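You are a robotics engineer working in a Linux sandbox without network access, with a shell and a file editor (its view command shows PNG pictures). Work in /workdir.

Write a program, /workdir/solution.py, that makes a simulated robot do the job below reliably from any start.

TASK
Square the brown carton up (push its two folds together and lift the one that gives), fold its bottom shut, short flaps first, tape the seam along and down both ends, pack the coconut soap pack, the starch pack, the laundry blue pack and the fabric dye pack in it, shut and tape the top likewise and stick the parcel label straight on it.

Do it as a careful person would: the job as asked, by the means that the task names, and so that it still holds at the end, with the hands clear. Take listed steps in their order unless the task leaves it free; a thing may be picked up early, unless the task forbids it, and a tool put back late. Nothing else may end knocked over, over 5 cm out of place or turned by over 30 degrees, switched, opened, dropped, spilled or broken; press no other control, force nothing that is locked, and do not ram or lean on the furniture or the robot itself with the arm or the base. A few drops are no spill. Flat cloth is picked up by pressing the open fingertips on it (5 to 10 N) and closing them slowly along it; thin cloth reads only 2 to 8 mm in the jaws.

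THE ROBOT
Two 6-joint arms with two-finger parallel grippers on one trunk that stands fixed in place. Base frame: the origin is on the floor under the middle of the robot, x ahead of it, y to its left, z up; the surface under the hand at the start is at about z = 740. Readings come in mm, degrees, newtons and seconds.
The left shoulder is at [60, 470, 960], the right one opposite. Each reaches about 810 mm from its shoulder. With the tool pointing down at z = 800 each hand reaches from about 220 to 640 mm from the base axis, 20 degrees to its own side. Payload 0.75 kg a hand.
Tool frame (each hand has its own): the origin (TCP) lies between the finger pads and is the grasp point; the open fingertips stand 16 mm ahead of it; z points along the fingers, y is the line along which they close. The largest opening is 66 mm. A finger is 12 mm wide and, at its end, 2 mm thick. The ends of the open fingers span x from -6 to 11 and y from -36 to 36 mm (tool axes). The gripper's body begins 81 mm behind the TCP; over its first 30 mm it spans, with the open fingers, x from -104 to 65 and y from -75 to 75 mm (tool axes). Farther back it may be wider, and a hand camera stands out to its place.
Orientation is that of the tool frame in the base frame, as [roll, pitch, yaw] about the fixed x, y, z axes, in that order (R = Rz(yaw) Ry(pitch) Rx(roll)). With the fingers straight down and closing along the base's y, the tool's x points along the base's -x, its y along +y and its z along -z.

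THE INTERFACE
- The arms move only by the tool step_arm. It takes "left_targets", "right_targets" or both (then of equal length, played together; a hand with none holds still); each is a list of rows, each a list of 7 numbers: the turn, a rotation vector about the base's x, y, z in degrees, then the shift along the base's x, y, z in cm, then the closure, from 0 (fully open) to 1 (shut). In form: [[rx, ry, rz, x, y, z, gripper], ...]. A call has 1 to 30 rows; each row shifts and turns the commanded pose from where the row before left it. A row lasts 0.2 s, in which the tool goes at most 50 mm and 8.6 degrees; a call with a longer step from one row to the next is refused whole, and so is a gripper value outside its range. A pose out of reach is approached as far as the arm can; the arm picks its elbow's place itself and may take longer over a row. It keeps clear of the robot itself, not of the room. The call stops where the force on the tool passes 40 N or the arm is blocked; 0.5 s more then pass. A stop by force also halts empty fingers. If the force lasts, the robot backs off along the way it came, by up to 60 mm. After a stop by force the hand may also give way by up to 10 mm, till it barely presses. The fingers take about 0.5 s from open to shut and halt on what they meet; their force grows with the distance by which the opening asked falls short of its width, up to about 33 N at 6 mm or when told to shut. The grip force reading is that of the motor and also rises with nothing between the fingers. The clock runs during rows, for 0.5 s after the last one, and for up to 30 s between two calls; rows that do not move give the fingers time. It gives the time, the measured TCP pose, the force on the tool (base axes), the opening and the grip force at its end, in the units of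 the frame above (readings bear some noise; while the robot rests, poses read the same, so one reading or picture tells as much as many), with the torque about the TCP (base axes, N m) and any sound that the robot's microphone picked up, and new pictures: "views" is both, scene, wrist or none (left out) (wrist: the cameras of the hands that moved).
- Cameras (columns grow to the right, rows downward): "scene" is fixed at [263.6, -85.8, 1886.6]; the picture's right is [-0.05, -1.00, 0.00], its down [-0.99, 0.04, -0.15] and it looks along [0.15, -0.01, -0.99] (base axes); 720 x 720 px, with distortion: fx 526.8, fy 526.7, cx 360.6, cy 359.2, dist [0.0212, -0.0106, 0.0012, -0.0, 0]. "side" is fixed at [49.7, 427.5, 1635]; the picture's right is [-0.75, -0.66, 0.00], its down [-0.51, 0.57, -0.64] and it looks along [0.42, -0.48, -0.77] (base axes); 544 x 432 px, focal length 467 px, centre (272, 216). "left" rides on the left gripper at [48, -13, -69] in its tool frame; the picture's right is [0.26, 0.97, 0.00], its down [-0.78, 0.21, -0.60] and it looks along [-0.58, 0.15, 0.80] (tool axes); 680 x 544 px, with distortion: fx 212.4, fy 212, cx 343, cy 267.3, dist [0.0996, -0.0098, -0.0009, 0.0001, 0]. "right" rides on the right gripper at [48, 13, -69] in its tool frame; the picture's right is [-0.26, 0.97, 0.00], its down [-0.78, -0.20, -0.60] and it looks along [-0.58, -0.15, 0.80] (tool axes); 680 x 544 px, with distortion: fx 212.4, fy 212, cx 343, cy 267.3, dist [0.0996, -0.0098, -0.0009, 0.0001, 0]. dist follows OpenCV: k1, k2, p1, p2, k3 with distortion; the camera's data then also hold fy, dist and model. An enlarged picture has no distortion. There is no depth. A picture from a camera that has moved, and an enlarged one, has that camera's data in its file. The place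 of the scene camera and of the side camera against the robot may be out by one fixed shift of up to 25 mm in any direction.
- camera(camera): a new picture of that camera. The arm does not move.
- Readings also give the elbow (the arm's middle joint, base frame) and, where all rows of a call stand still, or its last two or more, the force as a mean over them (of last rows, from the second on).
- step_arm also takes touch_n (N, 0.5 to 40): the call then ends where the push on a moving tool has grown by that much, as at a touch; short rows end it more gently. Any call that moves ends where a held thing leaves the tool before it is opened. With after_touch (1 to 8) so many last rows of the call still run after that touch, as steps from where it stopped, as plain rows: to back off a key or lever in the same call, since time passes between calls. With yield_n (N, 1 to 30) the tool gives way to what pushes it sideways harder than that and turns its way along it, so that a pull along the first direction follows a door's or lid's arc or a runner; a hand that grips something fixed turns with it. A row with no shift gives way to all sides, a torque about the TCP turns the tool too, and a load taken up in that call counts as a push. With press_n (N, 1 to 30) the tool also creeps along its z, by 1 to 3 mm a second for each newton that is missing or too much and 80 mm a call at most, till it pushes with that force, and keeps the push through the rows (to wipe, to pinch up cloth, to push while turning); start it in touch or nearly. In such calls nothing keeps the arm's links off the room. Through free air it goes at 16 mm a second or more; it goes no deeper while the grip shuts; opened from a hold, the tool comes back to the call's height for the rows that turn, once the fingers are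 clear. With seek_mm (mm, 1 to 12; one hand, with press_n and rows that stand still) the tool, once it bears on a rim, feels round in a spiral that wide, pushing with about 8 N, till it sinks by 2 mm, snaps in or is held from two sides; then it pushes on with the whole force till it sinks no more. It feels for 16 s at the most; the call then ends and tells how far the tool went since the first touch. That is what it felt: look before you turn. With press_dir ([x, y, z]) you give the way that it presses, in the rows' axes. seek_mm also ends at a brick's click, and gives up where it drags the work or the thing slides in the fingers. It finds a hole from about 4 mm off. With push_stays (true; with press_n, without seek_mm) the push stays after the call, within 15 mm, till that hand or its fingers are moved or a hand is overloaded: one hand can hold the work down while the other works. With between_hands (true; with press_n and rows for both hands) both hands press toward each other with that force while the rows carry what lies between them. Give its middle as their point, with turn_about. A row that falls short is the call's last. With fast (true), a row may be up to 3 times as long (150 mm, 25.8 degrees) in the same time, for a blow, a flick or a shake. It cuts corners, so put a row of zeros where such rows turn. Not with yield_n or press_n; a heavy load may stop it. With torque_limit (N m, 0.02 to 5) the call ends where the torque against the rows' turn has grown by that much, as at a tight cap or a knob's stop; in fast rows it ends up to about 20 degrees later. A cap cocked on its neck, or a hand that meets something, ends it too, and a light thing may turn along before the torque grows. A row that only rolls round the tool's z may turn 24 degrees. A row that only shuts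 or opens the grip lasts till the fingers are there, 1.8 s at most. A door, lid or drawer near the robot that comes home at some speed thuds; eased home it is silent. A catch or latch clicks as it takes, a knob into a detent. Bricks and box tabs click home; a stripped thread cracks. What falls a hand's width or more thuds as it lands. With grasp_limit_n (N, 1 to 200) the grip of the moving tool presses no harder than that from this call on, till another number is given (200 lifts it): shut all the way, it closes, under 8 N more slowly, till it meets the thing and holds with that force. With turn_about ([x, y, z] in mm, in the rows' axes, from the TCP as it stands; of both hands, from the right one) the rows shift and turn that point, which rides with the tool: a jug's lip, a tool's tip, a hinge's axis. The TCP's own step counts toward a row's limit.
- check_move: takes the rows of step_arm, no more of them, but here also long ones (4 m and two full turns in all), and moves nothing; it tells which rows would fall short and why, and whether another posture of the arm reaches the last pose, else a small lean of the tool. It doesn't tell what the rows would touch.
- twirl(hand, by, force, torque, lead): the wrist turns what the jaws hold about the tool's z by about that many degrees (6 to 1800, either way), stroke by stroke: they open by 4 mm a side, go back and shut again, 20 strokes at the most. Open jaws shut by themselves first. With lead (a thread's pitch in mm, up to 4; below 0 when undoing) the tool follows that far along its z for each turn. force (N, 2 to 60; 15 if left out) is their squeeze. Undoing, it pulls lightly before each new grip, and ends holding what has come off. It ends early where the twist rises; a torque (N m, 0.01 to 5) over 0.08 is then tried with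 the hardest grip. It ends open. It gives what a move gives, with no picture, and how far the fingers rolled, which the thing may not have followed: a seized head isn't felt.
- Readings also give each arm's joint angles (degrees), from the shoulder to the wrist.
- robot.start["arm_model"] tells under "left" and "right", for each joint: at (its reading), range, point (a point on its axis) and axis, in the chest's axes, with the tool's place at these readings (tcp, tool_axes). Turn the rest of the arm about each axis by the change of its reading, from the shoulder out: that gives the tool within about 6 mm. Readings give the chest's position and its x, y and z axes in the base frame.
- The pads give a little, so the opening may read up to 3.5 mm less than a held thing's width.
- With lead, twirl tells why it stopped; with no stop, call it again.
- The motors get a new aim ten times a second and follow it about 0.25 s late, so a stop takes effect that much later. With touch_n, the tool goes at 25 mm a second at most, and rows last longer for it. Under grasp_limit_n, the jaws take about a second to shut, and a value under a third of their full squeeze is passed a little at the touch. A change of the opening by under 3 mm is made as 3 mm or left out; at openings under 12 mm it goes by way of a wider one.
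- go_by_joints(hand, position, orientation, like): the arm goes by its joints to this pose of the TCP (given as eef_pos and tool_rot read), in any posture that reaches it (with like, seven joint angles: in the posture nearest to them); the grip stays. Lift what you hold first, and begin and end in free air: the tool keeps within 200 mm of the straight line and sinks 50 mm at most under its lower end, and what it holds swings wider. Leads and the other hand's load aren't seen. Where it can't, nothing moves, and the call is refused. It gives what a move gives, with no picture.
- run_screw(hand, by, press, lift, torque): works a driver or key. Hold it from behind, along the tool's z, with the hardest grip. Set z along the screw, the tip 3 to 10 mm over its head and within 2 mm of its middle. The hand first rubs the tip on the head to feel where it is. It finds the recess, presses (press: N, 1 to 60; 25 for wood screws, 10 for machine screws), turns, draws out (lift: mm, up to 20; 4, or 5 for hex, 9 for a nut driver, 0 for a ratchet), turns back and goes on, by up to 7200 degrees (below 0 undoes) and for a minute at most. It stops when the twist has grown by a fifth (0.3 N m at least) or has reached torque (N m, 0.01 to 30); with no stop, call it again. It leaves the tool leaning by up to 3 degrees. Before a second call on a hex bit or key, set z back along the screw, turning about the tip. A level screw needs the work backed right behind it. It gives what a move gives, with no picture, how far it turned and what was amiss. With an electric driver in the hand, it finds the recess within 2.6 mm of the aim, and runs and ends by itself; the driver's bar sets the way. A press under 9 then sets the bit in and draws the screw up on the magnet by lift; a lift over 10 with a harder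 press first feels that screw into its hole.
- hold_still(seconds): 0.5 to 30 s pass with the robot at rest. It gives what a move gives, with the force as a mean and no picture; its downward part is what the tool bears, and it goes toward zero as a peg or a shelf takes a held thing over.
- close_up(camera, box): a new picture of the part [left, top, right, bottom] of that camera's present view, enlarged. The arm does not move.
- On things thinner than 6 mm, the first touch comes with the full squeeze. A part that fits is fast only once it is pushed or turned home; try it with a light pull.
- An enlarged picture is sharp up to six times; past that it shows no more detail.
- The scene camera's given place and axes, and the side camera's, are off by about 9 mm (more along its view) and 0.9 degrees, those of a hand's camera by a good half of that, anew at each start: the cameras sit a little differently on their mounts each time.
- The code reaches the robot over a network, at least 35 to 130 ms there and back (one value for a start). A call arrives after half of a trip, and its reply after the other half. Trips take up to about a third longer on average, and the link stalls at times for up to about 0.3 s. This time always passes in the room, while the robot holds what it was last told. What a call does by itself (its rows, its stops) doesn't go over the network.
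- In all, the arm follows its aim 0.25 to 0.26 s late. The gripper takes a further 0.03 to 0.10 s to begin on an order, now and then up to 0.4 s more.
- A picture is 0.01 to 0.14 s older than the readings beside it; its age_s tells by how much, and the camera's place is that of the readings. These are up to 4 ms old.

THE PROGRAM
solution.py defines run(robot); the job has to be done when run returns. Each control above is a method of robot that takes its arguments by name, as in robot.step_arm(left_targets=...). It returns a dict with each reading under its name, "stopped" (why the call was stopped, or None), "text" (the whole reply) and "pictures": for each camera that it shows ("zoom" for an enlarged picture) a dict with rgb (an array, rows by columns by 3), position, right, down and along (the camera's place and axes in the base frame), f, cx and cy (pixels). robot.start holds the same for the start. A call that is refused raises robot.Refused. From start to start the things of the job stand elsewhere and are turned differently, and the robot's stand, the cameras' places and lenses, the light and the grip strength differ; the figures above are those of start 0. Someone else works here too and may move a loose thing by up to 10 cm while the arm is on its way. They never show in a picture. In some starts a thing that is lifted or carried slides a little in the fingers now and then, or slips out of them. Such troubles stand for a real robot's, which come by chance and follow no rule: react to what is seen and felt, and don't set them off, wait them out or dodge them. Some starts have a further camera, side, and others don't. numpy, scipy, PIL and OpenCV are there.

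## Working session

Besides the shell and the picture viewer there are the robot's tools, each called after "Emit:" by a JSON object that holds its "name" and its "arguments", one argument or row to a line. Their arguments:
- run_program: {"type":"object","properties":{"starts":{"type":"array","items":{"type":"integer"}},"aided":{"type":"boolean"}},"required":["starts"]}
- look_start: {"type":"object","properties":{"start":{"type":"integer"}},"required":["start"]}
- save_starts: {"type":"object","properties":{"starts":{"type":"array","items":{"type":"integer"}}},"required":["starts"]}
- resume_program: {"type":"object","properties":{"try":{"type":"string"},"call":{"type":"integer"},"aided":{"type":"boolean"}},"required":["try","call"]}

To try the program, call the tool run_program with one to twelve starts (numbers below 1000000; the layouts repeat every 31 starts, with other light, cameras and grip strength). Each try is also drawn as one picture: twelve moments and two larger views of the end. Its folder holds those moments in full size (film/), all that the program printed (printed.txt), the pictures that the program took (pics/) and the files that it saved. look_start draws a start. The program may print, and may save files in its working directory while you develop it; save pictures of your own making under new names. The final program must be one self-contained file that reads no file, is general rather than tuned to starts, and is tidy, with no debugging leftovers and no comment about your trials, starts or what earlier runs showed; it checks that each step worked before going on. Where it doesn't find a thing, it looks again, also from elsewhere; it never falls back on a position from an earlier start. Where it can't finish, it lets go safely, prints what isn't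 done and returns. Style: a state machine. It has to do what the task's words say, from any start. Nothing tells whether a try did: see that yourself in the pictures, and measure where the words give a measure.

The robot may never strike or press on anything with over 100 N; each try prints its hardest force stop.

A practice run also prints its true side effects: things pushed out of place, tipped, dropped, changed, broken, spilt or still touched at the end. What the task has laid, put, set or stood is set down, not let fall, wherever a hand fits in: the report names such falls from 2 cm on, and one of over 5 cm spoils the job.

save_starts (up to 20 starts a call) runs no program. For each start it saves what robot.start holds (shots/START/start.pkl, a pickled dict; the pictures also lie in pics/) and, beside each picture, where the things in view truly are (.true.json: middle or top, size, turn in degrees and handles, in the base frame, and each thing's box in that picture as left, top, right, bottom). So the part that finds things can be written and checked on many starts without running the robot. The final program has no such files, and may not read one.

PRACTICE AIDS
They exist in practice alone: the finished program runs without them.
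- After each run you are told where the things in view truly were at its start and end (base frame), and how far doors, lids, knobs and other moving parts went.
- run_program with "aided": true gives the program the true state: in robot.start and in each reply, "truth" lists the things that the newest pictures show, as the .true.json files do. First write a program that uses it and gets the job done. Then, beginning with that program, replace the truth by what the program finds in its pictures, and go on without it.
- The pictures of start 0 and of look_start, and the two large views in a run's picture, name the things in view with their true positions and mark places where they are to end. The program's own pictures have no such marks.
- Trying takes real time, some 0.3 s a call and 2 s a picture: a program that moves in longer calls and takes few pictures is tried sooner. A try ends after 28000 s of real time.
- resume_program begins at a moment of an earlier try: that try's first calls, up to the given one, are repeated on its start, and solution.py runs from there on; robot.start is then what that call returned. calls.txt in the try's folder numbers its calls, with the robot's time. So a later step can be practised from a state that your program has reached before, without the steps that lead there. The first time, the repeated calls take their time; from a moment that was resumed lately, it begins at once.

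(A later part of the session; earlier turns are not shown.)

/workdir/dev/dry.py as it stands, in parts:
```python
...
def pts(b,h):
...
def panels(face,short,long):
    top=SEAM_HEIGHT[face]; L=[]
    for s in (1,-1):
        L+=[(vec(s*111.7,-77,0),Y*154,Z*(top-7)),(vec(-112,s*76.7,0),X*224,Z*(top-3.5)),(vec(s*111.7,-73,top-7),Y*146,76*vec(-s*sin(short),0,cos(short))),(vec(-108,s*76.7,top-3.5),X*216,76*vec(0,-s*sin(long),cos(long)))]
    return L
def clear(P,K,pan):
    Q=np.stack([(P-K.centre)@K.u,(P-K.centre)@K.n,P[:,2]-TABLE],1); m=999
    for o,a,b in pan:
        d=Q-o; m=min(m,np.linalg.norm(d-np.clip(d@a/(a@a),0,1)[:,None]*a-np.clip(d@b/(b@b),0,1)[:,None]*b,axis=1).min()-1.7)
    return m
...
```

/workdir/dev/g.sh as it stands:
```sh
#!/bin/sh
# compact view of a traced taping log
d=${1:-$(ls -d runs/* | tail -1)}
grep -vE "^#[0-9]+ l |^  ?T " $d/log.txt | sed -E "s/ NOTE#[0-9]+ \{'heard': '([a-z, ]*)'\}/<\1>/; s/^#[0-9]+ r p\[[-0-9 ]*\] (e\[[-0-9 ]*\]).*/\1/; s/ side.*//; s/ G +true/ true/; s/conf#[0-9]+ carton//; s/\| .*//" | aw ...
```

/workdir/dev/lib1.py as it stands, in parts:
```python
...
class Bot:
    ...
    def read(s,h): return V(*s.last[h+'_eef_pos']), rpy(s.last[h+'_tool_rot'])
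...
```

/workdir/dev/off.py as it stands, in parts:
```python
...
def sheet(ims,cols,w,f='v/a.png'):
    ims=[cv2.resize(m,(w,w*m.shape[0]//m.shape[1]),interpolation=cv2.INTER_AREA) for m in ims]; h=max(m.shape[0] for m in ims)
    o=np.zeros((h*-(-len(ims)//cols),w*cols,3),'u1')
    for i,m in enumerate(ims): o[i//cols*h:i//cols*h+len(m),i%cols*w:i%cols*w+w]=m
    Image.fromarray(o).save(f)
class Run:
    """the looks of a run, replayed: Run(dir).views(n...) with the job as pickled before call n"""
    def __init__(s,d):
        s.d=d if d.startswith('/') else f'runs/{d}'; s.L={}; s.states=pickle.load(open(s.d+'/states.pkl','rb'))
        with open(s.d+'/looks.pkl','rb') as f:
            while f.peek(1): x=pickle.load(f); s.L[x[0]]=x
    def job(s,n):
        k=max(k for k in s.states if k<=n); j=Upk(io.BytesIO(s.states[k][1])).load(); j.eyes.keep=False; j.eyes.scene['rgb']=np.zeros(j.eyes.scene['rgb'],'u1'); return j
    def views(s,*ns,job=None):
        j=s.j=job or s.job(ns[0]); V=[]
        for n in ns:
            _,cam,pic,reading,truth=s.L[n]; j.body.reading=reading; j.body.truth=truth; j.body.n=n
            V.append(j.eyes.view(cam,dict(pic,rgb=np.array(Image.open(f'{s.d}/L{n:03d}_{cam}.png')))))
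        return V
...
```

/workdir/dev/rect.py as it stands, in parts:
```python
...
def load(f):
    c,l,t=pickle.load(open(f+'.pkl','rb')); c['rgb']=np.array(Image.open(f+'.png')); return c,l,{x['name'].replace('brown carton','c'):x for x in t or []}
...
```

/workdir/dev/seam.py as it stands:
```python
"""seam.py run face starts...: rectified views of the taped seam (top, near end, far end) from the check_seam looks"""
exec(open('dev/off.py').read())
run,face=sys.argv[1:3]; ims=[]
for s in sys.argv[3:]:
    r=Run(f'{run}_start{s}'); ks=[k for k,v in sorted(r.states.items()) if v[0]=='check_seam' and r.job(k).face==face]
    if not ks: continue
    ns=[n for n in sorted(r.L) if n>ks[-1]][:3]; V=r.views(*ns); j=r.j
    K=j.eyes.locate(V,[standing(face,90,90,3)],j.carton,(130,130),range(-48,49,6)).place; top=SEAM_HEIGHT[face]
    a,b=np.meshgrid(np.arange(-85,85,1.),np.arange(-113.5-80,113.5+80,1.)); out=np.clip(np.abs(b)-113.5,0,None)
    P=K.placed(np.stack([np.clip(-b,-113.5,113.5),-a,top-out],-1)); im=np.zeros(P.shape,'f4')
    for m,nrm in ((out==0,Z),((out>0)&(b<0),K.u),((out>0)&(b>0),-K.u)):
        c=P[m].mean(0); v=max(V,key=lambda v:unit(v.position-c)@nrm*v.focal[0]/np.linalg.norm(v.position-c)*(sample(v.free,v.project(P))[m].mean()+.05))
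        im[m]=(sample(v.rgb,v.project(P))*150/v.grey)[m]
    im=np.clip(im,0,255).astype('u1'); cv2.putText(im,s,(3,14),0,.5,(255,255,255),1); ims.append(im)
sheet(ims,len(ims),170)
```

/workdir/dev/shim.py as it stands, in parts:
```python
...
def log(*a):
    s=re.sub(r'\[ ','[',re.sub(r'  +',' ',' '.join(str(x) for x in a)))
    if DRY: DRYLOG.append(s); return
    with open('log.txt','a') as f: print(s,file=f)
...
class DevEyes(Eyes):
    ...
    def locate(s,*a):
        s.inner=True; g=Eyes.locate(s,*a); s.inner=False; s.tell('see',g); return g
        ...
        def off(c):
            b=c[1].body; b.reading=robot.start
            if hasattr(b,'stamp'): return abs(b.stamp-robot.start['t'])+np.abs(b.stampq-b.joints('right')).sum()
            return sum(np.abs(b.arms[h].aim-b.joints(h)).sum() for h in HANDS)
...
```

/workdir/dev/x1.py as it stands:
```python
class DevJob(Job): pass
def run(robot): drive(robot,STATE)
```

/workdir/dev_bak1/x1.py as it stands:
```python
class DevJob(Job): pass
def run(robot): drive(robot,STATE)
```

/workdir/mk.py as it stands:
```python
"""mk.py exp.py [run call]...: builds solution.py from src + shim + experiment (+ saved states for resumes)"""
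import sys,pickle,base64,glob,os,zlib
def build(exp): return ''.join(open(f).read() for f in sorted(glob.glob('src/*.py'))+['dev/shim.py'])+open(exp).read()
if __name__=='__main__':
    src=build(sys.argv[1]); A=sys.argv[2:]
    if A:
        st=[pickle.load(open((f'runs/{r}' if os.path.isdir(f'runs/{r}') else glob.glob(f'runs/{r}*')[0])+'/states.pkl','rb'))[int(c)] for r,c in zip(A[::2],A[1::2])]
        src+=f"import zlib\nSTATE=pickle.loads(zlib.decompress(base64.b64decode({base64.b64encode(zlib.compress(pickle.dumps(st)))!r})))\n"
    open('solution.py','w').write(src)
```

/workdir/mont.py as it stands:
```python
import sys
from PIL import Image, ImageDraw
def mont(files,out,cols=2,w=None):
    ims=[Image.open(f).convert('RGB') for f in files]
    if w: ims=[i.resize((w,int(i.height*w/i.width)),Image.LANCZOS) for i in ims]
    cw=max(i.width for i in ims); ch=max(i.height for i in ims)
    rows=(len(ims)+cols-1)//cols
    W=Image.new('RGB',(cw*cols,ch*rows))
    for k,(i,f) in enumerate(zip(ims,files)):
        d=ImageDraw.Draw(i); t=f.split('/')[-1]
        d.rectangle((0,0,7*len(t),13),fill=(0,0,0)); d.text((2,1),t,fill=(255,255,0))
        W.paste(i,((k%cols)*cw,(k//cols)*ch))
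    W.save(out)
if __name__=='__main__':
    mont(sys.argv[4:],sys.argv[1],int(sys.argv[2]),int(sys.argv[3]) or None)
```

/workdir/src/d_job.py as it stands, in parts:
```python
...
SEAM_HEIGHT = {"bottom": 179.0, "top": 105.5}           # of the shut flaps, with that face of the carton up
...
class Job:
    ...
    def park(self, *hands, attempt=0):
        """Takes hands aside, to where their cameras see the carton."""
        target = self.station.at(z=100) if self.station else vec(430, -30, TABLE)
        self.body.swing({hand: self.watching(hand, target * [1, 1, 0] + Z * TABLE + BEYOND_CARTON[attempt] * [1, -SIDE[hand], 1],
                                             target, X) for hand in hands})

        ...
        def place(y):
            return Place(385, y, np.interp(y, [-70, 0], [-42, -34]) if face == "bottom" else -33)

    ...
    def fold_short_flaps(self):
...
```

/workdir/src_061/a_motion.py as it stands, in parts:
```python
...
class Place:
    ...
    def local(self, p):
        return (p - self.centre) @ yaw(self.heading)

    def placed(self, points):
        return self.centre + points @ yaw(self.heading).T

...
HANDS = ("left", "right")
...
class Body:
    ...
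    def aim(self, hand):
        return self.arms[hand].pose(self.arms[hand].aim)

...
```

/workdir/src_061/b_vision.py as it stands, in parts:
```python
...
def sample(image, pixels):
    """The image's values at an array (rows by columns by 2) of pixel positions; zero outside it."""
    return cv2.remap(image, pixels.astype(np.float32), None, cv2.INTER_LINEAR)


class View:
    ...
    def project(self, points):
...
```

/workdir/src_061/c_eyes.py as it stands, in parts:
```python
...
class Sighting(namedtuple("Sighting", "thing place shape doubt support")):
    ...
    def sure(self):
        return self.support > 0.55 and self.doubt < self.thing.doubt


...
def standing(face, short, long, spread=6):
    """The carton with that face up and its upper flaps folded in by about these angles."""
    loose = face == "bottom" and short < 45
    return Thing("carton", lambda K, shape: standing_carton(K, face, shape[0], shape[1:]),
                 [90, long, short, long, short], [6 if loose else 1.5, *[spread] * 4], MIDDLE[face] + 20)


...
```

```bash
cd /workdir && sh dev/g.sh | cut -c1-120; python3 dev/seam.py 063 bottom 17
```

```text
== start_tape @160 t342
 inhand#162 [-22. -0.5 -45.2] 48.5
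e[-1 -1 -2]  true [140. 1. -55.] -4 arm [140. -1. -54.] -4 K [3. -0.] 0 g 21.8
 true [142. 6. -56.] -3 arm [140. 0. -54.] -4 K [3. -0.] 0 g 21.8
 true [138. 0. -55.] -4 arm [138. -1. -54.] -4 K [3. -0.] 0 g 21.8
 true [138. 3. -52.] -4 arm [138. -0. -51.] -4 K [3. -0.] 0 g 21.8
<rip> e[6 -2 5]  true [126. 5. -46.] -4 arm [111. 1. -40.] -10 K [2. 0.] 0 g 22.8
e[2 -1 3]  true [126. 4. -7.] -4 arm [107. 0. -0.] -10 K [2. 0.] 0 g 23.5
<rip, rip> e[10 -7 3]  true [127. 5. -46.] -5 arm [104. -0. -37.] -13 K [2. 0.] 0 g 23.5
<rip, rip> e[7 -8 0]  true [127. 0. -7.] -5 arm [103. -3. 2.] -13 K [2. 0.] 0 g 23.5
== round_edge @178 t366
<rip> e[-2 0 0]  true [92. 1. 19.] 0 arm [90. -1. 22.] 0 K [2. 0.] 0 g 21.8
<rip, rip> e[3 -3 1]  true [64. 1. 11.] 11 arm [62. -1. 13.] 10 K [2. 0.] 0 g 21.8
== shift_hold @182 t374
  [378 -37] -34 [91 90 90 90 90] s0.96 d0.4 err [-0.6 0.3] 0.3 
== tape_seam @186 t382
<rip, rip, rip> e[7 -3 0]  true [-85. 1. 11.] 12 arm [-88. 2. 12.] 11 K [2. 1.] 0 g 21.8
  [378 -37] -34 [92 90 90 90 90] s0.98 d0.3 err [-0.6 1.7] -0.0 
<rip> e[8 -2 0]  true [-98. 2. 11.] 12 arm [-102. 2. 12.] 11 K [2. 1.] 0 g 21.8
== tape_far_end @191 t390
e[-2 3 3]  true [-140. 0. -9.] 63 arm [-143. 1. -11.] 63 K [2. 1.] 0 g 21.8
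<rip> e[-2 4 -4]  true [-124. -2. -14.] 64 arm [-117. 2. -0.] 70 K [2. 1.] 0 g 23.5
<rip, rip> e[-1 4 3]  true [-125. -3. -41.] 64 arm [-117. 3. -27.] 69 K [3. 2.] 0 g 23.5
== cut_tape @197 t400
e[-3 2 -4]  true [-127. -4. -49.] 51 arm [-114. -0. -36.] 58 K [3. 2.] 0 g 23.5
e[-3 3 -2]  true [-127. -3. -49.] 45 arm [-112. 1. -37.] 51 K [3. 2.] 0 g 23.5
<snap> e[-4 3 -2]  true [-128. -3. -49.] 40 arm [-113. 0. -38.] 46 K [3. 2.] 0 g 23.5
== clear_seam @203 t405
e[0 -1 0]  true [-162. 0. 51.] -1 arm [-145. -1. 50.] 5 K [3. 2.] 0 g 23.5
 true [-162. -2. 52.] -1 arm [-147. -1. 50.] 5 K [1. 5.] 0 g 23.5
 true [-160. -5. 52.] -1 arm [-147. -1. 51.] 5 K [1. 5.] 0 g 23.5
e[-3 -2 5]  true [156. -5. 44.] 0 arm [169. -3. 45.] 5 K [1. 5.] 0 g 23.5
== lay_gun_down @212 t418
e[2 -1 6] e[-2 -1 3] #216 grip r 0.25 -> 50.0 F0.0 2.0s
e[0 1 4] == tidy_gun @217 t433
 see#220 tape gu [342 -361] -7 s0.91 d0.3 err [4.3 0.3] -0.2
== check_seam @220 t438
 see#224 carton [378 -32] -34 [92 90 90 88 88] s0.92 d0.2 err [-1.3 1.8] -0.1 
== turn_over @224 t444
== end @224 t444
UNDONE ['pack the coconut soap pack', 'pack the starch pack', 'pack the laundry blue pack', 'pack the fabric dye pack', 
```

View /workdir/v/a.png

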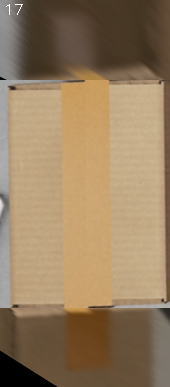

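```bash
cd /workdir
cat > /tmp/t.py <<'E'
exec(open('dev/off.py').read())
ims=[]; import os
for d in sorted(glob.glob('runs/061_*')+glob.glob('runs/063_*')+glob.glob('runs/056_*')+glob.glob('runs/05[789]_*')):
    if not os.path.exists(d+'/looks.pkl'): continue
    r=Run(d[5:])
    for k,v in sorted(r.states.items()):
        if v[0]!='check_seam': continue
        try:
            ns=[n for n in sorted(r.L) if n>k][:3]; V=r.views(*ns); j=r.j; face=j.face
            g=j.eyes.locate(V,[standing(face,90,90,3)],j.carton,(130,130),range(-48,49,6)); K=g.place
            if not g.sure() or g.support<.8: continue
        except Exception as e: print(d,k,repr(e)[:50]); continue
        a,b=np.meshgrid(np.arange(-70,70.5,1.),np.arange(-120,120.5,1.))
        P=K.placed(np.stack([-b,-a,a*0+SEAM_HEIGHT[face]],-1)); v=V[0]
        im=sample(v.rgb,v.project(P))/v.grey
        ims.append((d[5:8]+'/'+d[14:]+face[0],im,sample(v.free,v.project(P))))
pickle.dump(ims,open('dev/seams.pkl','wb'))
out=[]
for n,im,f in ims:
    m=np.clip(im*150*(.5+.5*f[...,None]),0,255).astype('u1'); cv2.putText(m,n,(3,14),0,.45,(255,255,255),1); out.append(m)
sheet(out,11,141); print(len(ims))
E
python3 /tmp/t.py 2>&1 | tail -5
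```

```text
20
```

View /workdir/v/a.png

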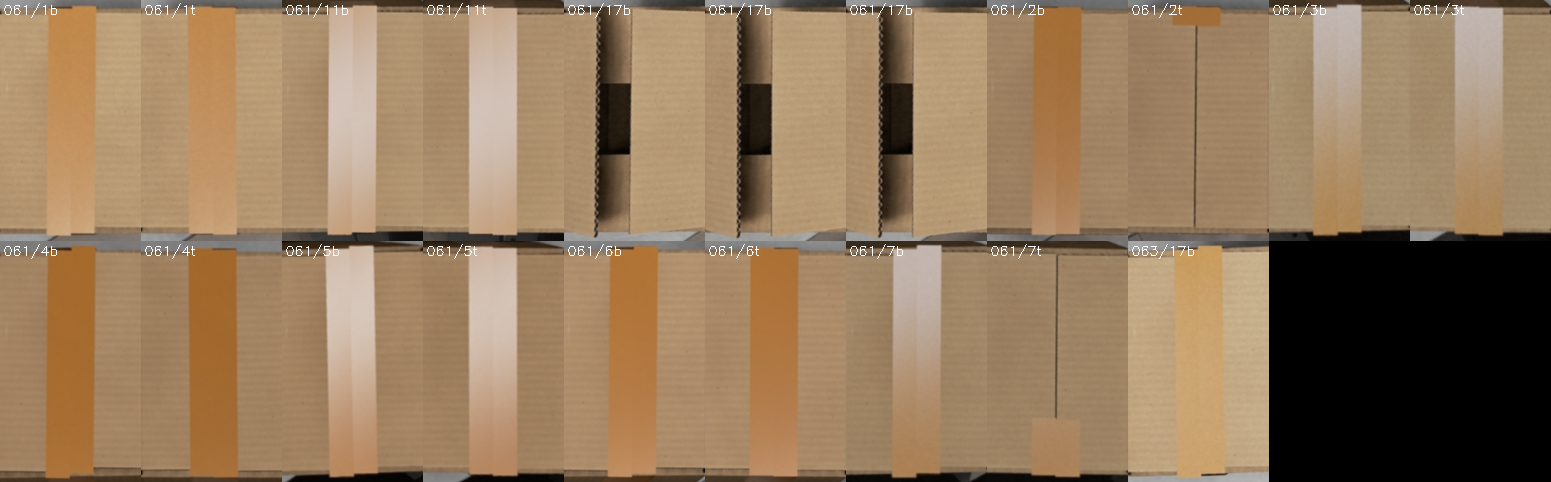

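```bash
cd /workdir && cat > /tmp/t.py <<'E'
import pickle,numpy as np,cv2
np.set_printoptions(precision=2,suppress=True,linewidth=200)
for n,im,f in pickle.load(open('dev/seams.pkl','rb')):
    g=im[18:222,70-24:70+25].sum(2).reshape(17,12,49).mean(1).astype('f4')
    d=(1-g/cv2.morphologyEx(g,cv2.MORPH_CLOSE,np.ones((1,9))))[:,8:-8].max(1)
    print(n,d.min().round(2),d.max().round(2),(d>.12).sum(),f.min())
E
python3 /tmp/t.py
```

```text
061/1b 0.0 0.01 0 1.0
061/1t 0.0 0.01 0 1.0
061/11b 0.0 0.02 0 1.0
061/11t 0.0 0.01 0 1.0
061/17b 0.01 0.24 7 1.0
061/17b 0.0 0.34 7 1.0
061/17b 0.0 0.35 3 1.0
061/2b 0.0 0.01 0 1.0
061/2t 0.18 0.51 17 1.0
061/3b 0.01 0.02 0 1.0
061/3t 0.01 0.02 0 1.0
061/4b 0.0 0.01 0 1.0
061/4t 0.0 0.01 0 1.0
061/5b 0.0 0.02 0 1.0
061/5t 0.0 0.02 0 1.0
061/6b 0.0 0.01 0 1.0
061/6t 0.0 0.01 0 1.0
061/7b 0.0 0.02 0 1.0
061/7t 0.01 0.48 13 1.0
063/17b 0.01 0.02 0 1.0
```

```bash
cd /workdir && grep -vE "^#[0-9]+ [lr] p" runs/061_start9/log.txt | sed -n '/== survey/,$p' | cut -c1-150 | head -48; python3 mont.py v/a.png 3 520 runs/061_start9/film/00* $(ls runs/061_start9/p*trouble.png | head -1) runs/061_start9/p*end.png
```

```text
== survey @42 t101
 NOTE#43 {'head pan, tilt': [1.5, 40.3]}
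 see#45 coconut [533 512] -90 s0.88 d0.3 err [0.8 0.9] 0.1
 see#47 starch [444 512] -90 s0.99 d0.3 err [0.3 0.4] 0.1
 NOTE#48 {'head pan, tilt': [1.5, 40.3]}
 see#50 laundry [533 385] -90 s0.90 d0.6 err [0.7 0.2] -0.0
 see#52 fabric [444 384] -89 s1.00 d0.4 err [-0.1 -1. ] 0.8
 NOTE#53 {'head pan, tilt': [1.5, 40.3]}
 NOTE#54 {'head pan, tilt': [1.5, 40.3]}
 see#56 label [407 -404] 7 s1.00 d0.3 err [-3.3 1.1] 0.0
== size_up @56 t116
 NOTE#57 {'head pan, tilt': [1.5, 40.3]}
 see#59 tape gu [329 -213] -4 s0.94 d0.2 err [-1.3 1. ] -0.2
 NOTE#60 {'head pan, tilt': [1.5, 40.3]}
 see#63 carton [429 146] -87 [2] s0.93 d0.2 err [-0.7 -0. ] 0.1 | 
== make_room @63 t124
 NOTE#64 {'head pan, tilt': [1.5, 40.3]}
 conf#65 tape gu [328 -212] -4 s0.93 d0.3 err [-2.6 2.1] -0.3
 NOTE#66 {'head pan, tilt': [1.5, 40.3]}
 NOTE#67 {'head pan, tilt': [1.5, 40.3]}
 NOTE#68 {'head pan, tilt': [1.5, 40.3]}
 NOTE#69 {'head pan, tilt': [1.5, 40.3]}
 NOTE#70 {'head pan, tilt': [1.5, 40.3]}
#70 grip r 0.52 -> 32.0 F0.0 1.1s
 NOTE#71 {'head pan, tilt': [1.5, 40.3]}
#71 grip r 1.00 -> 21.9 F22.0 1.2s
 NOTE#72 {'head pan, tilt': [1.5, 40.3]}
 NOTE#73 {'head pan, tilt': [1.5, 40.3]}
#73 grip r 0.40 -> 39.9 F0.0 1.6s
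 NOTE#74 {'head pan, tilt': [1.5, 40.3]}
 NOTE#75 {'head pan, tilt': [1.5, 40.3]}
 see#77 tape gu [330 -244] -4 s0.93 d0.2 err [-2.1 0.7] -0.3
== square @77 t144
 NOTE#78 {'head pan, tilt': [1.5, 40.3]}
 conf#81 carton [429 145] -87 [2] s0.99 d0.2 err [-0. 0.] 0.0 | bW178
 conf#82 tape gu [330 -245] -4 s0.93 d0.3 err [-2.8 0.2] -0.4
 NOTE#83 {'head pan, tilt': [1.5, 40.3]}
 NOTE#84 {'head pan, tilt': [1.5, 40.3]}
 NOTE#85 {'head pan, tilt': [1.5, 40.3]}
 NOTE#86 {'head pan, tilt': [1.5, 40.3]}
 NOTE#87 {'head pan, tilt': [1.5, 40.3]}
 NOTE#88 {'head pan, tilt': [1.5, 40.3]}
 NOTE#89 {'head pan, tilt': [1.5, 40.3]}
 NOTE#90 {'head pan, tilt': [1.5, 40.3]}
 NOTE#91 {'head pan, tilt': [1.5, 40.3]}
 NOTE#92 {'head pan, tilt': [1.5, 40.3]}
 NOTE#93 {'head pan, tilt': [1.5, 40.3]}
 NOTE#94 {'head pan, tilt': [1.5, 40.3]}
```

View /workdir/v/a.png

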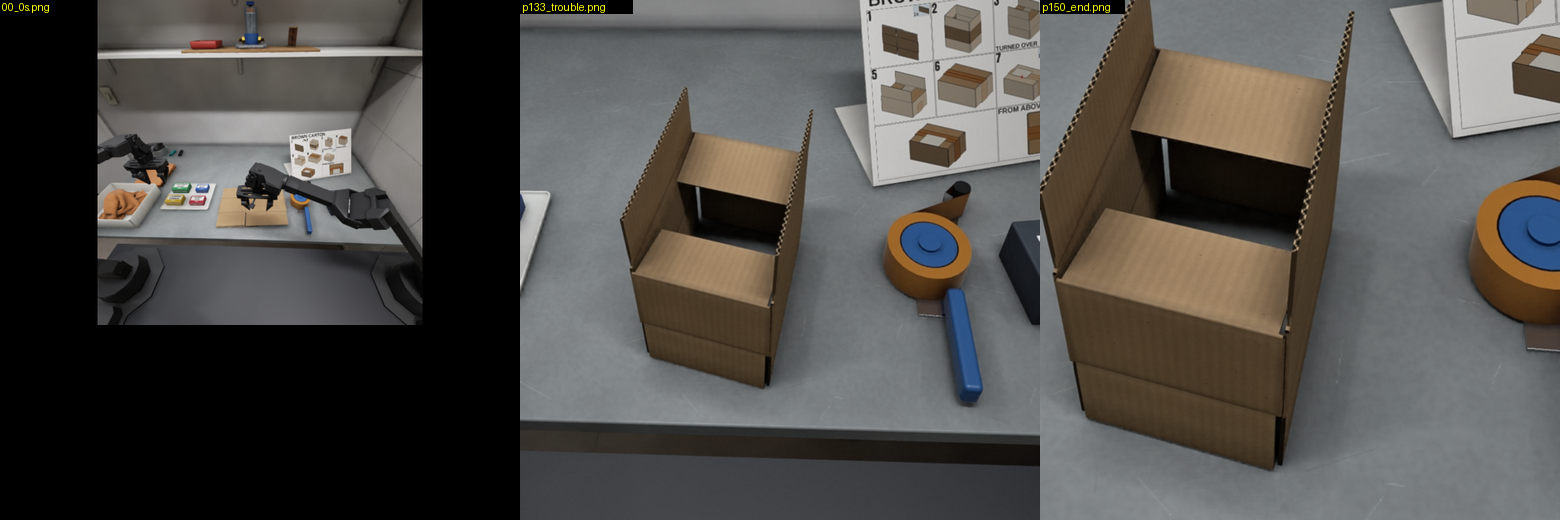

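```bash
cd /workdir && grep -v "head pan" runs/061_start9/log.txt | sed -n '/== stand_up/,/TROUBLE/p' | cut -c1-150; for s in 0 1 2 3 4 5 6 7 8 11 17; do echo "$s $(grep -E "^== (fold_short|fold_long|fetch_gun)" -B1 runs/061_start$s/log.txt | grep -E "see#[0-9]+ carton" | awk '{printf "%s %s %s | ",$3,$4,$5}')"; done
```

```text
== stand_up @102 t202
 conf#105 carton [430 21] -86 [88] s0.98 d0.3 err [-3.1 -1.6] -0.3 | bW92 lW88 rW88
#106 l p[343 8 893] e[0 -1 0] F[-3 10 4] g50
#107 grip l 1.00 -> 3.9 F22.1 1.2s
#108 l p[429 84 983] e[1 0 -1] F[-9 10 -5] g3
#109 l p[430 84 955] e[2 0 -1] F[2 -3 8] g3
#110 grip l 0.60 -> 26.6 F0.1 1.6s
#111 l p[404 97 1031] e[-1 -2 0] F[0 0 -5] g27
 see#115 carton [380 27] -34 [85 2 2 2 0] s0.87 d0.2 err [-1.4 1.2] -0.8 | bW95 lW85 rW85
== fold_short_flaps @115 t227
 conf#119 carton [379 26] -34 [84 -1 2 3 -2] s0.89 d0.2 err [-1.9 0.1] -0.3 | bW95 lW85 rW85
#120 l p[321 118 984] e[0 0 -1] F[0 0 4] g60 r p[483 5 982] e[-2 0 -2] F[21 17 4] g59
#122 l p[360 88 969] e[-2 -2 3] F[-9 14 2] g47 r p[455 27 972] e[11 -7 6] F[20 13 4] g47
#123 l p[367 84 921] e[-1 -2 5] F[-2 0 7] g38 r p[450 32 925] e[11 -6 9] F[7 -2 7] g39
#124 l p[343 105 871] e[4 -1 5] F[3 -3 6] g0 r p[463 23 873] e[-5 5 7] F[-1 2 6] g0
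#125 l p[339 108 861] e[-1 2 -5] F[9 -9 14] g0 r p[468 18 868] e[1 0 2] F[-4 13 17] g0
#127 l p[339 109 861] e[0 3 -5] F[1 0 1] g0 r p[463 19 862] e[-5 1 -4] F[-11 -8 2] g0
#128 l p[349 96 1002] e[-1 -2 0] F[1 0 -6] g0 r p[459 24 1004] e[2 -1 3] F[-17 -15 -7] g0
 see#132 carton [416 38] -12 [88 -3 86 0 85] s0.87 d0.2 err [-0.5 1.3] 0.1 | bW93 lB103 lW87 rB103
== fold_long_flaps @132 t279
TROUBLE fold_long_flaps the right arm can't reach [378. -63. 1026.]
0 [383 -34] -38 | [382 -35] -39 | [382 -36] -32 | 
1 [381 -35] -39 | [377 -34] -40 | [375 -39] -34 | [384 -5] -35 | [383 -4] -35 | [379 -7] -31 | 
2 [385 -34] -38 | [382 -34] -41 | [379 -40] -34 | [377 -18] -34 | [376 -17] -34 | [375 -18] -28 | 
3 [385 -34] -38 | [381 -34] -40 | [379 -38] -33 | [386 -15] -33 | [382 -15] -35 | [378 -18] -30 | 
4 [386 -32] -38 | [382 -32] -40 | [379 -36] -34 | [383 -20] -34 | [383 -20] -34 | [377 -30] -28 | 
5 [386 -33] -38 | [383 -32] -40 | [382 -34] -34 | [385 -18] -33 | [385 -19] -34 | [383 -23] -29 | 
6 [382 -36] -39 | [380 -36] -39 | [381 -36] -33 | [379 -11] -34 | [377 -10] -34 | [376 -14] -28 | 
7 [382 -35] -38 | [381 -36] -39 | [381 -37] -30 | [385 -17] -34 | [381 -16] -34 | [377 -20] -27 | 
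8 [381 8] -35 | [376 8] -36 | [377 5] -30 | 
11 [378 -30] -39 | [376 -31] -40 | [377 -34] -31 | [384 -18] -35 | [383 -20] -35 | [380 -22] -29 | 
17 [382 -35] -38 | [380 -34] -41 | [378 -37] -34 | [363 -28] -33 | [353 -21] -33 | [340 -11] -32 | 
```

```bash
cd /workdir && ls runs/061_start9/film; cat dev/dry.py | cut -c1-260; cat > /tmp/t.py <<'E'
exec(open('dev/off.py').read())
for s,k in ((9,115),(8,None),(1,None)):
    r=Run(f'061_start{s}'); k=k or min(k for k,v in r.states.items() if v[0]=='fold_short_flaps'); j=r.job(k); b=j.body
    print(s,j.seen['carton'].shape, j.station.centre, j.gun_home.centre, j.seen['tape gun'].place.centre)
E
python3 /tmp/t.py; sed -n '/== fold_short_flaps/,/== fold_long/p' runs/061_start8/log.txt | cut -c1-130
```

```text
00_0s.png
01_19s.png
02_44s.png
03_55s.png
04_79s.png
05_105s.png
06_129s.png
07_153s.png
08_184s.png
09_209s.png
10_248s.png
11_290s.png
"""dry run of all motions for all layouts: reach, joint margins, arm-arm clearance, hand-carton clearance"""
import sys; sys.path.insert(0,'.')
import mk
exec(mk.build(sys.argv[1])); DRY=True; DRYLOG=[]
def segd(a,b,c,d):
    t=np.linspace(0,1,9)[:,None]; P=a+(b-a)*t; Q=c+(d-c)*t; return np.linalg.norm(P[:,None]-Q[None],axis=2).min()
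def caps(b,h,q):
    a=b.arms[h]; e,w,R,_=links(h,q); p=w+R[:,2]*HAND; T=lambda *v:p+R@vec(*v)
    C=[(T(0,0,10),T(0,0,-40),10),(T(0,-25,-70),T(0,25,-70),22),(T(0,-58,-100),T(0,58,-100),19),(T(0,0,-110),w,35),(T(-88,0,-115),T(-50,0,-130),22),(T(50,0,-80),T(50,0,-85),17),(w,e,30)]
    if a.weight>4:
        G=R@b.job.gun_axes; g=lambda *v:p+G@(vec(*v)-GUN_GRIP); C+=[(g(-50,0,0),g(65,0,0),20),(g(137,27,0),g(137,27,0),58),(g(235,-33,-15),g(235,-33,15),13)]
    return C
def pts(b,h):
    a=b.arms[h]; p,R=forward(h,a.aim); o=(1-a.grip)*33; P=[]
    if b.held and h=='left': o=b.held[1]/2
    for s in (0,.25,.5,.75): P+=[(x,y*(o+2+37*s),16-97*s) for x in (-6-24*s,11+24*s) for y in (1,-1)]
    P+=[(x,y,z) for x in (-25,0,25) for y in (-75,-40,0,40,75) for z in (-81,-111)]+[(x,y,z) for x,z in ((65,-69),(65,-94),(-101,-96),(-75,-108),(-104,-130),(-90,-150)) for y in (-25,0,25)]+[(x,y,z) for x in (-35,35) for y in (-35,35) for z in (-140,-170,-200)
    P=p+np.array(P)@R.T
    if a.weight>4:
        G=R@b.job.gun_axes; P=np.r_[P,[p+G@(vec(x+r*cos(k),y+r*sin(k),z)-GUN_GRIP) for x,y,r in ((137,27,53),(235,-33,12),(-55,0,11)) for k in range(0,360,45) for z in (-27,27)]]
    if b.held and h=='left':
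        (l,w,t),B=b.held[0],b.held[2]; P=np.r_[P,[p+R[:,2]*16+R@B@vec(x*l/2,y*w/2,z) for x in (-1,0,1) for y in (-1,1) for z in (PACK_BITE,PACK_BITE-t)]]
    return P
def panels(face,short,long):
    top=SEAM_HEIGHT[face]; L=[]
    for s in (1,-1):
        L+=[(vec(s*111.7,-77,0),Y*154,Z*(top-7)),(vec(-112,s*76.7,0),X*224,Z*(top-3.5)),(vec(s*111.7,-73,top-7),Y*146,76*vec(-s*sin(short),0,cos(short))),(vec(-108,s*76.7,top-3.5),X*216,76*vec(0,-s*sin(long),cos(long)))]
    return L
def clear(P,K,pan):
    Q=np.stack([(P-K.centre)@K.u,(P-K.centre)@K.n,P[:,2]-TABLE],1); m=999
    for o,a,b in pan:
        d=Q-o; m=min(m,np.linalg.norm(d-np.clip(d@a/(a@a),0,1)[:,None]*a-np.clip(d@b/(b@b),0,1)[:,None]*b,axis=1).min()-1.7)
    return m
class DryBody(DevBody):
    held=None; pan=None; swinging=False
    def joints(s,h): return s.arms[h].aim
    def wait(s,t): s.t+=t
    def opening(s,h): return 22 if s.arms[h].weight else 0
    def grip(s,h,c,**k):
        s.arms[h].grip=c; s.t+=1
        if s.cur.endswith('_pack'):
            size=PACKS[s.name][0]; R=s.aim(h)[1]; y=unit(R[:,1]); u=unit(np.cross(y,Z)); s.held=(size,size[1],R.T@np.stack([u,y,np.cross(u,y)],1)) if c==1 else None; return size[1]
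        return {'stand_up':3,'fetch_gun':22,'make_room':22,'tidy_gun':22}.get(s.cur,50)
    def swing(s,*a,**k):
        s.swinging=True; Body_.swing(s,*a,**k); s.swinging=False
    def play(s,paths):
        N=len(next(iter(paths.values()))); s.t+=N*.2+.7; s.sounds=['rip','snap'] if s.cur=='cut_tape' and s.moves>1 else ['rip']; st=s.stat.setdefault(s.cur+s.job.face[0].upper(),dict(reach=0,q3=0,marg=999,q5=99,gap=999,low=999,box=999))
        for i in range(N):
            for h,P in paths.items():
                a=s.arms[h]; a.aim,a.grip,a.push=P[i]; q=a.aim
                st['reach']=max(st['reach'],np.linalg.norm(links(h,q)[1]-SHOULDER[h])); st['marg']=min(st['marg'],(q-LOWEST).min(),(HIGHEST-q).min()); st['q5']=min(st['q5'],q[4]); st['q3']=max(st['q3'],q[2])
                if s.pan and (s.swinging and not s.stale() or s.cur in('fetch_pack','stow_pack','fetch_gun','clear_seam','lay_gun_down')):
                    c=clear(pts(s,h),s.K,s.pan)
                    if c<st['box']: st['box']=c; s.where[s.cur]=(h,s.K.local(s.aim(h)[0]).round(),getattr(s,'name',''))
            if 'label' in s.cur and 'right' in paths:
                P=pts(s,'right')[8:]; st['hand']=min(st.get('hand',999),Block(s.K,227,157,105.5).distance(P)); st['feed']=min(st.get('feed',999),s.job.feeder.distance(P)); st['tab']=min(st.get('tab',999),P[:,2].min()-TABLE)
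            if i%3==0 or i==N-1:
                A,B=[caps(s,h,s.arms[h].aim) for h in HANDS]
                if len(paths)>1 or 'tape' in s.cur or s.cur in('round_edge','shift_hold') or 'label' in s.cur: st['gap']=min(st['gap'],min(segd(a,b,c,d)-r-r2 for a,b,r in A for c,d,r2 in B))
                st['low']=min(st['low'],*[p[2]-r-(TABLE if p[0]-r>175 else 834) for a,b,r in A[2:7]+B[2:7] for p in (a,b)])
    def mark(s,n): s.cur=n; s.moves=0
    def choose(s,options,plan,enough=6,obstacles=()):
        o=Body_.choose(s,options,plan,enough,obstacles)
        if not isinstance(o,Way): s.where['o_'+s.cur]=(o,round(s.ease(plan(o),obstacles)))
        return o
    def move(s,*a,**k): s.moves+=1; Body_.move(s,*a,**k)
    def stale(s): return s.moves>0 and s.cur in('turn_over','fold_long_flaps','fold_short_flaps','spread_flaps','cut_tape')
S0=pickle.load(open('shots/0/start.pkl','rb'))
class DryEyes:
    def __init__(s,b,L):
        s.b=b; s.L=L; s.lenses={}
        for h in HANDS:
            R=Rotation.from_euler('xyz',S0[h+'_tool_rot'],degrees=True).as_matrix(); s.lenses[h]=R.T@(S0['pictures'][h]['position']-S0[h+'_eef_pos']),R.T@axes_of(S0['pictures'][h])
    def look(s,cams,*a): s.b.pics+=len(cams); return [namedtuple('V','camera evidence')(c,lambda *a:-np.ones(3)) for c in cams]
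    def sight_flat(s,v,K): return namedtuple('E','view')(v)
    def calibrate(s,K,e): return .5,K
    def refine(s,views,thing,place,shape,*a): return Sighting(thing,place,shape,.1,1)
    def gun_in_hand(s,hold): G=pitch(-TWIST)@hold[1] if s.b.cur=='fetch_gun' else hold[1]; return G@-GUN_GRIP,G
    def locate(s,views,things,near,reach,turns):
        b=s.b; t=things[0]; L=s.L; shape=np.array(t.usual)
        if t.name=='carton':
            if len(shape)==1: P=Place(*L['c']) if shape[0]<5 else near.moved(-5)
            else:
                P=b.job.station.moved(turned=TURN if shape[1]>40 else 0); b.K=P; b.pan=panels(b.job.face,shape[2],shape[1])
        elif t.name=='tape gun': P=b.job.gun_aside if b.cur=='make_room' or b.cur=='fetch_gun' and b.job.face=='bottom' else Place(*L['gun']).moved(-93.7,-17.3)
        elif t.name=='label': P=near if b.cur in('lay_label','press_label') else Place(*L['lab'][:2],L['lab'][2]+90)
        else: b.name=t.name; P=Place(*L['packs'][t.name.split()[-2]])
        return Sighting(t,P,shape,.1,1)
FIRST='calibrate'; SHOW=None; TURN=4; TWIST=5
LAY=pickle.load(open('dev/layouts.pkl','rb')); USE=range(31)
if len(sys.argv)>2: exec(sys.argv[2])
ALL={}
for i in USE:
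    L=LAY[i]; b=DryBody.__new__(DryBody); b.arms={h:Arm(h) for h in HANDS}; b.t=0; b.stat={}; b.where={}; b.sounds=[]; b.pics=0; e=DryEyes(b,L); GL['Body'],GL['Eyes']=lambda r:b,lambda x:e; job=b.job=DevJob(None); GL['Body']=Body_
    for h,a in b.arms.items(): a.aim=a.solve(vec(350,-450*SIDE[h],1080),leaning(Y))
    step=getattr(job,FIRST)
    try:
        while step: b.mark(step.__name__); b.cur=step.__name__; step=step()
    except Trouble as e: print(i,b.cur,job.face,getattr(b,'name',''),e)
    if SHOW: print(i,eval(SHOW),end=' | ')
    for k,v in b.stat.items():
        A=ALL.setdefault(k,{})
        for n,x in v.items():
            if n not in A or (x>A[n][0] if n in('reach','q3') else x<A[n][0]): A[n]=(x,i,b.where.get(k[:-1]))
print('t',b.t,'pics',b.pics)
for k,v in ALL.items(): print(k,*[f'{n} {x:.0f}({i})' for n,(x,i,w) in v.items() if x<999],v['box'][2] if v['box'][0]<15 else '')
9 [85.2  1.8  2.3  2.3  0.4] [385.  20. 740.] [ 329.3 -212.9  740. ] [ 330.5 -244.2  740. ]
8 [86.1 -0.4 -1.4  1.3  1.1] [385.   2. 740.] [ 332.2 -262.4  740. ] [ 330.5 -313.6  740. ]
1 [84.8 -1.4  1.2  1.5 -0.7] [385. -40. 740.] [ 400.2 -444.6  740. ] [ 400.2 -444.6  740. ]
== fold_short_flaps @112 t218
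 conf#116 carton [380 8] -35 [87 0 -1 1 1] s0.89 d0.2 err [0. -0.2] 0.7 | bW94 lW86 rW86
#117 l p[321 98 984] e[-1 0 -1] F[-1 -2 4] g60 r p[487 -16 981] e[1 0 -3] F[24 18 5] g60
#119 l p[359 68 969] e[-4 -1 3] F[-10 13 0] g47 r p[453 8 973] e[9 -4 6] F[22 14 6] g47
#120 l p[368 66 922] e[0 0 6] F[-2 -1 8] g39 r p[446 15 926] e[7 -2 10] F[5 -1 8] g39
#121 l p[343 87 870] e[3 1 4] F[3 -2 4] g0 r p[463 3 874] e[-5 7 8] F[1 3 6] g0
#122 l p[339 89 861] e[-1 4 -5] F[9 -6 13] g0 r p[466 0 869] e[-1 3 3] F[-6 12 20] g0
#124 l p[340 89 861] e[0 4 -5] F[0 5 1] g0 r p[464 1 868] e[-3 5 2] F[-3 0 5] g0
#125 l p[350 77 1002] e[-1 0 0] F[0 1 -7] g0 r p[458 5 1003] e[1 1 2] F[-18 -15 -7] g0
 see#129 carton [376 8] -36 [88 -1 86 -2 85] s0.95 d0.2 err [-0. -1.3] 0.2 | bW93 lB105 lW87 rB105 rW87
== fold_long_flaps @129 t270
```

```bash
cd /workdir && python3 -c "
from PIL import Image
im=Image.open('runs/061_start9/film/10_248s.png'); print(im.size); w,h=im.size; im.crop((int(w*.25),int(h*.3),int(w*.75),int(h*.75))).resize((800,720),Image.LANCZOS).save('v/a.png')"; python3 dev/dry.py dev/x1.py "SHOW='(int(job.choose_station(\"bottom\").centre[1]),int(job.station.centre[1]),b.where[\"o_fold_short_flaps\"],b.where[\"o_fold_long_flaps\"])'" > /tmp/dry.txt 2>&1; head -c 1800 /tmp/dry.txt
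```

```text
(640, 400)
0 (-46, -36, (20, 22), (0, 15)) | 1 (-40, -16, (20, 20), (0, 15)) | 2 (-40, -16, (20, 20), (0, 15)) | 3 (-40, -16, (20, 20), (0, 15)) | 4 (-40, -16, (20, 20), (0, 15)) | 5 (-40, -16, (20, 20), (0, 15)) | 6 (-40, -16, (20, 20), (0, 15)) | 7 (-40, -16, (20, 20), (0, 15)) | 8 (-2, -2, (20, 16), (0, 14)) | 9 (20, 20, (24, 15), (0, 10)) | 10 (-40, -16, (20, 20), (0, 15)) | 11 (-40, -16, (20, 20), (0, 15)) | 12 (-40, -16, (20, 20), (0, 15)) | 13 (-40, -16, (20, 20), (0, 15)) | 14 (16, 16, (24, 17), (0, 11)) | 15 (-40, -16, (20, 20), (0, 15)) | 16 (-40, -16, (20, 20), (0, 15)) | 17 (-40, -16, (20, 20), (0, 15)) | 18 (-34, -16, (20, 20), (0, 15)) | 19 (-40, -16, (20, 20), (0, 15)) | 20 (18, 18, (24, 16), (0, 11)) | 21 (-40, -16, (20, 20), (0, 15)) | 22 (-40, -16, (20, 20), (0, 15)) | 23 (-2, -2, (20, 16), (0, 14)) | 24 (-40, -16, (20, 20), (0, 15)) | 25 (20, 20, (24, 15), (0, 10)) | 26 (-40, -16, (20, 20), (0, 15)) | 27 (-40, -16, (20, 20), (0, 15)) | 28 (-40, -16, (20, 20), (0, 15)) | 29 (-40, -16, (20, 20), (0, 15)) | 30 (-40, -16, (20, 20), (0, 15)) | t 818.3999999999999 pics 157
calibrateB reach 597(12) q3 140(19) marg 12(23) q5 22(5) gap 671(0) low 82(30) 
surveyB reach 525(0) q3 109(0) marg 35(0) q5 80(0) low 303(0) 
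size_upB reach 473(0) q3 111(0) marg 38(0) q5 80(0) gap 551(0) low 303(0) 
squareB reach 599(18) q3 150(25) marg 10(1) q5 14(25) gap 213(2) low 49(15) 
stand_upB reach 570(7) q3 132(11) marg 7(11) q5 21(11) gap 441(28) low 11(22) 
fold_short_flapsB reach 592(9) q3 124(9) marg 24(9) q5 41(14) gap -4(9) low 164(9) box 3(9) ('right', array([111.,  37., 197.]), 'fabric dye pack')
fold_long_flapsB reach 603(14) q3 124(9) marg 14(14) q5 31(9) gap 23(14) low 210(9) box 37(1) 
fetch_gunB reach 565(30) q3 145(17) marg 2(12) q5 12(17) low 89(6) box 24(25) 
hold_flapsB 
```

View /workdir/v/a.png

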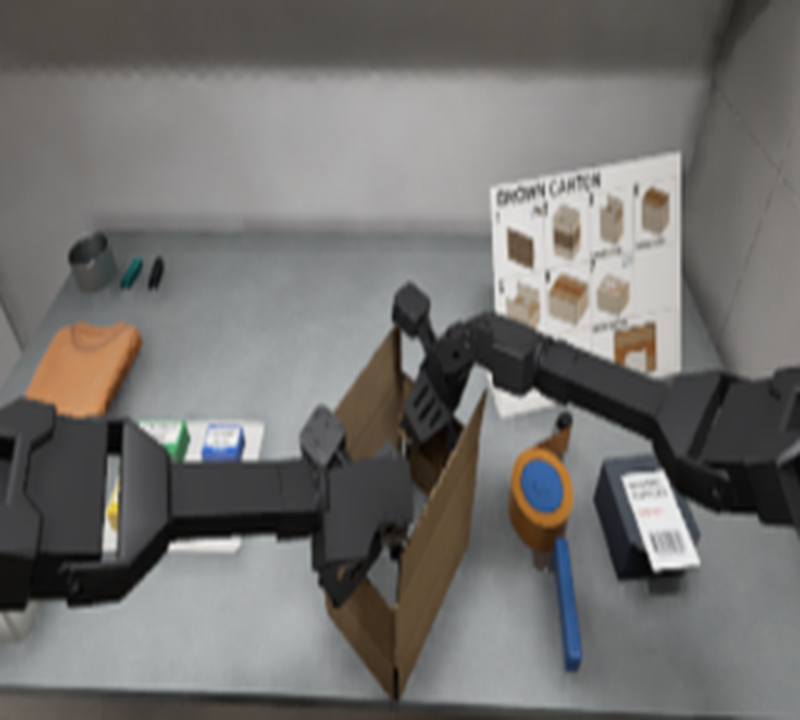

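```bash
cd /workdir && cat > /tmp/t.py <<'E'
exec(open('dev/off.py').read())
src=open('dev/dry.py').read(); exec(src[src.index('def segd'):src.index('class DryBody')])
for s in (9,8,1):
    r=Run(f'061_start{s}'); k=min(k for k,v in r.states.items() if v[0]=='fold_short_flaps'); j=r.job(k); b=j.body; b.held=None; K=j.carton
    j.confirm=lambda *a:0; b.settle=lambda *a,**k:0; b.wait=lambda t:0; P=[]
    def play(paths):
        P.append(paths)
        for h in paths: a=b.arms[h]; a.aim,a.grip,a.push=paths[h][-1]
    b.play=play
    def fc(*a): j.park(*HANDS); raise Stop
    j.find_carton=fc
    try: j.fold_short_flaps()
    except Stop: pass
    pan=panels('bottom',85,0)
    for h in HANDS:
        o=[]
        for q,g,_ in P[-1][h]:
            b.arms[h].aim=q; o.append((round(clear(pts(b,h),K,pan)),*K.local(b.aim(h)[0]).round().astype(int).tolist()))
        print(s,h,len(o),o[:14:2])
E
python3 /tmp/t.py
```

```text
9 left 29 [(15, -69, 57, 259), (-1, -79, 84, 255), (17, -90, 107, 253), (31, -102, 126, 253), (49, -114, 142, 255), (70, -126, 155, 259), (91, -136, 166, 265)]
9 right 29 [(40, 78, 31, 264), (58, 104, 8, 270), (53, 127, -17, 276), (49, 147, -44, 281), (58, 164, -72, 286), (76, 177, -100, 290), (98, 188, -129, 294)]
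8 left 27 [(19, -69, 55, 259), (3, -79, 83, 257), (18, -90, 106, 257), (36, -102, 126, 258), (56, -115, 143, 262), (79, -126, 157, 268), (97, -137, 169, 275)]
8 right 27 [(47, 80, 28, 264), (59, 108, 2, 270), (51, 132, -25, 276), (52, 153, -54, 281), (68, 170, -84, 286), (91, 184, -115, 290), (115, 193, -146, 294)]
1 left 25 [(12, -69, 49, 261), (5, -80, 75, 261), (18, -93, 97, 264), (38, -106, 117, 268), (60, -119, 134, 274), (82, -131, 148, 282), (101, -144, 161, 292)]
1 right 25 [(50, 82, 22, 264), (54, 114, -5, 268), (44, 142, -34, 273), (52, 165, -65, 278), (75, 183, -97, 282), (102, 198, -129, 286), (129, 207, -160, 289)]
```

```bash
cd /workdir && cat > /tmp/t.py <<'E'
import re,glob,numpy as np,collections
M=collections.defaultdict(list)
for f in sorted(glob.glob('runs/061_*/log.txt')+glob.glob('runs/056_*/log.txt')):
    st='';best={}
    for l in open(f):
        if l.startswith('=='): st=l.split()[1]+l.split()[2]
        for h,F in re.findall(r'([lr]) p\[[^\]]*\] e\[[^\]]*\] F\[([^\]]*)\]',l):
            best[st,h]=max(best.get((st,h),0),np.linalg.norm([float(x) for x in F.split()]))
    for (st,h),v in best.items(): M[st.split('@')[0],h].append(v)
for k,v in M.items():
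    if max(v)>29: print(k,len(v),np.round(np.percentile(v,[10,50,90,100])))
E
python3 /tmp/t.py; grep -h -A4 "== hold_flaps" runs/061_start{1,3,4}/log.txt | grep -E "^#" | head -3; grep -h -B1 "== start_tape" runs/061_start*/log.txt | grep -E "^#" | sed -E 's/#[0-9]+ l p\[[-0-9 ]*\] //' | tr '\n' ';' | cut -c1-800; echo; grep -h -B1 "== tape_seam" runs/061_start*/log.txt | grep -E "^#.* l " | sed -E 's/#[0-9]+ l p\[[-0-9 ]*\] //' | tr '\n' ';' | cut -c1-600; grep -h "stopped in" runs/0{56,57,58,59,60,61}_*/log.txt | grep TROUBLE | cut -c1-70 | sort | uniq -c
```

```text
('square', 'l') 19 [25. 28. 32. 39.]
('square', 'r') 19 [21. 27. 31. 33.]
('fold_short_flaps', 'l') 27 [18. 20. 22. 29.]
('fold_short_flaps', 'r') 27 [25. 27. 28. 30.]
('fold_long_flaps', 'l') 26 [28. 29. 30. 31.]
('fold_long_flaps', 'r') 26 [20. 24. 31. 36.]
('hold_flaps', 'l') 29 [27. 31. 34. 38.]
('cut_tape', 'r') 22 [22. 24. 27. 30.]
('shift_hold', 'l') 18 [24. 26. 28. 30.]
('tape_far_end', 'r') 22 [22. 24. 27. 35.]
('recover:start_tape', 'r') 3 [25. 27. 31. 31.]
('give_up:start_tape', 'r') 1 [30. 30. 30. 30.]
#155 l p[379 -40 965] e[0 2 -1] F[0 -4 6] g56
#158 l p[377 -45 924] e[-2 -3 1] F[-2 -1 30] g33
#377 l p[382 -6 893] e[-2 4 1] F[0 -3 5] g56
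e[1 1 -1] F[-2 -3 28] g33;e[-2 -3 1] F[-2 -1 30] g33;e[2 2 1] F[-9 10 33] g33;e[-4 -3 2] F[-2 2 26] g33;e[0 4 0] F[-6 5 30] g33;e[0 -2 4] F[-1 -5 30] g33;e[-2 -4 3] F[1 -8 28] g33;e[0 0 4] F[-6 2 30] g32;e[0 -1 3] F[-5 0 31] g32;e[-1 -1 1] F[-2 -1 26] g32;e[-2 -1 1] F[-4 4 31] g33;e[-2 -1 2] F[-2 -2 30] g32;e[1 4 2] F[-6 6 32] g33;e[-2 -3 -1] F[-2 -6 31] g32;e[1 5 -1] F[-5 7 26] g32;e[-1 -1 1] F[-4 2 30] g33;e[1 3 1] F[-5 4 31] g33;e[-1 -1 0] F[-3 -2 29] g32;e[0 1 0] F[-6 4 29] g33;e[-1 -2 1] F[-1 2 27] g32;e[-1 4 0] F[-4 8 31] g32;e[-2 -2 -1] F[-4 0 28] g32;

e[2 2 -1] F[1 -1 24] g0;e[0 -3 0] F[-3 2 26] g0;e[3 3 -1] F[-3 4 30] g0;e[-3 2 0] F[-1 2 27] g0;e[0 1 0] F[-7 3 23] g0;e[2 -2 1] F[0 -1 22] g0;e[4 -3 1] F[-3 4 27] g0;e[1 0 0] F[-1 2 28] g0;e[1 2 0] F[-3 4 26] g0;e[-1 0 -2] F[3 -4 26] g0;e[0 3 -2] F[-1 0 23] g0;e[-1 -1 -1] F[2 -1 27] g0;e[0 4 -1] F[-6 3 26] g0;e[3 -1 -1] F[-2 3 24] g0;e[3 -1 -2] F[0 1 24] g0;e[0 1 0] F[-1 2 27] g0;e[-1 1 -1] F[4 -1 26] g0;e[1 0 -2] F[-1 3 25] g0;
      3 TROUBLE square stopped in row 7 (right hand): the force on the tool pa
      1 TROUBLE tape_seam stopped in row 12 (right hand): the arm was blocked;
      1 TROUBLE tape_seam stopped in row 13 (right hand): the arm was blocked;
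      1 TROUBLE tape_seam stopped in row 17 (right hand): the arm was blocked;
      2 TROUBLE tape_seam stopped in row 18 (right hand): the arm was blocked;grep: runs/060_*/log.txt: No such file or directory
```

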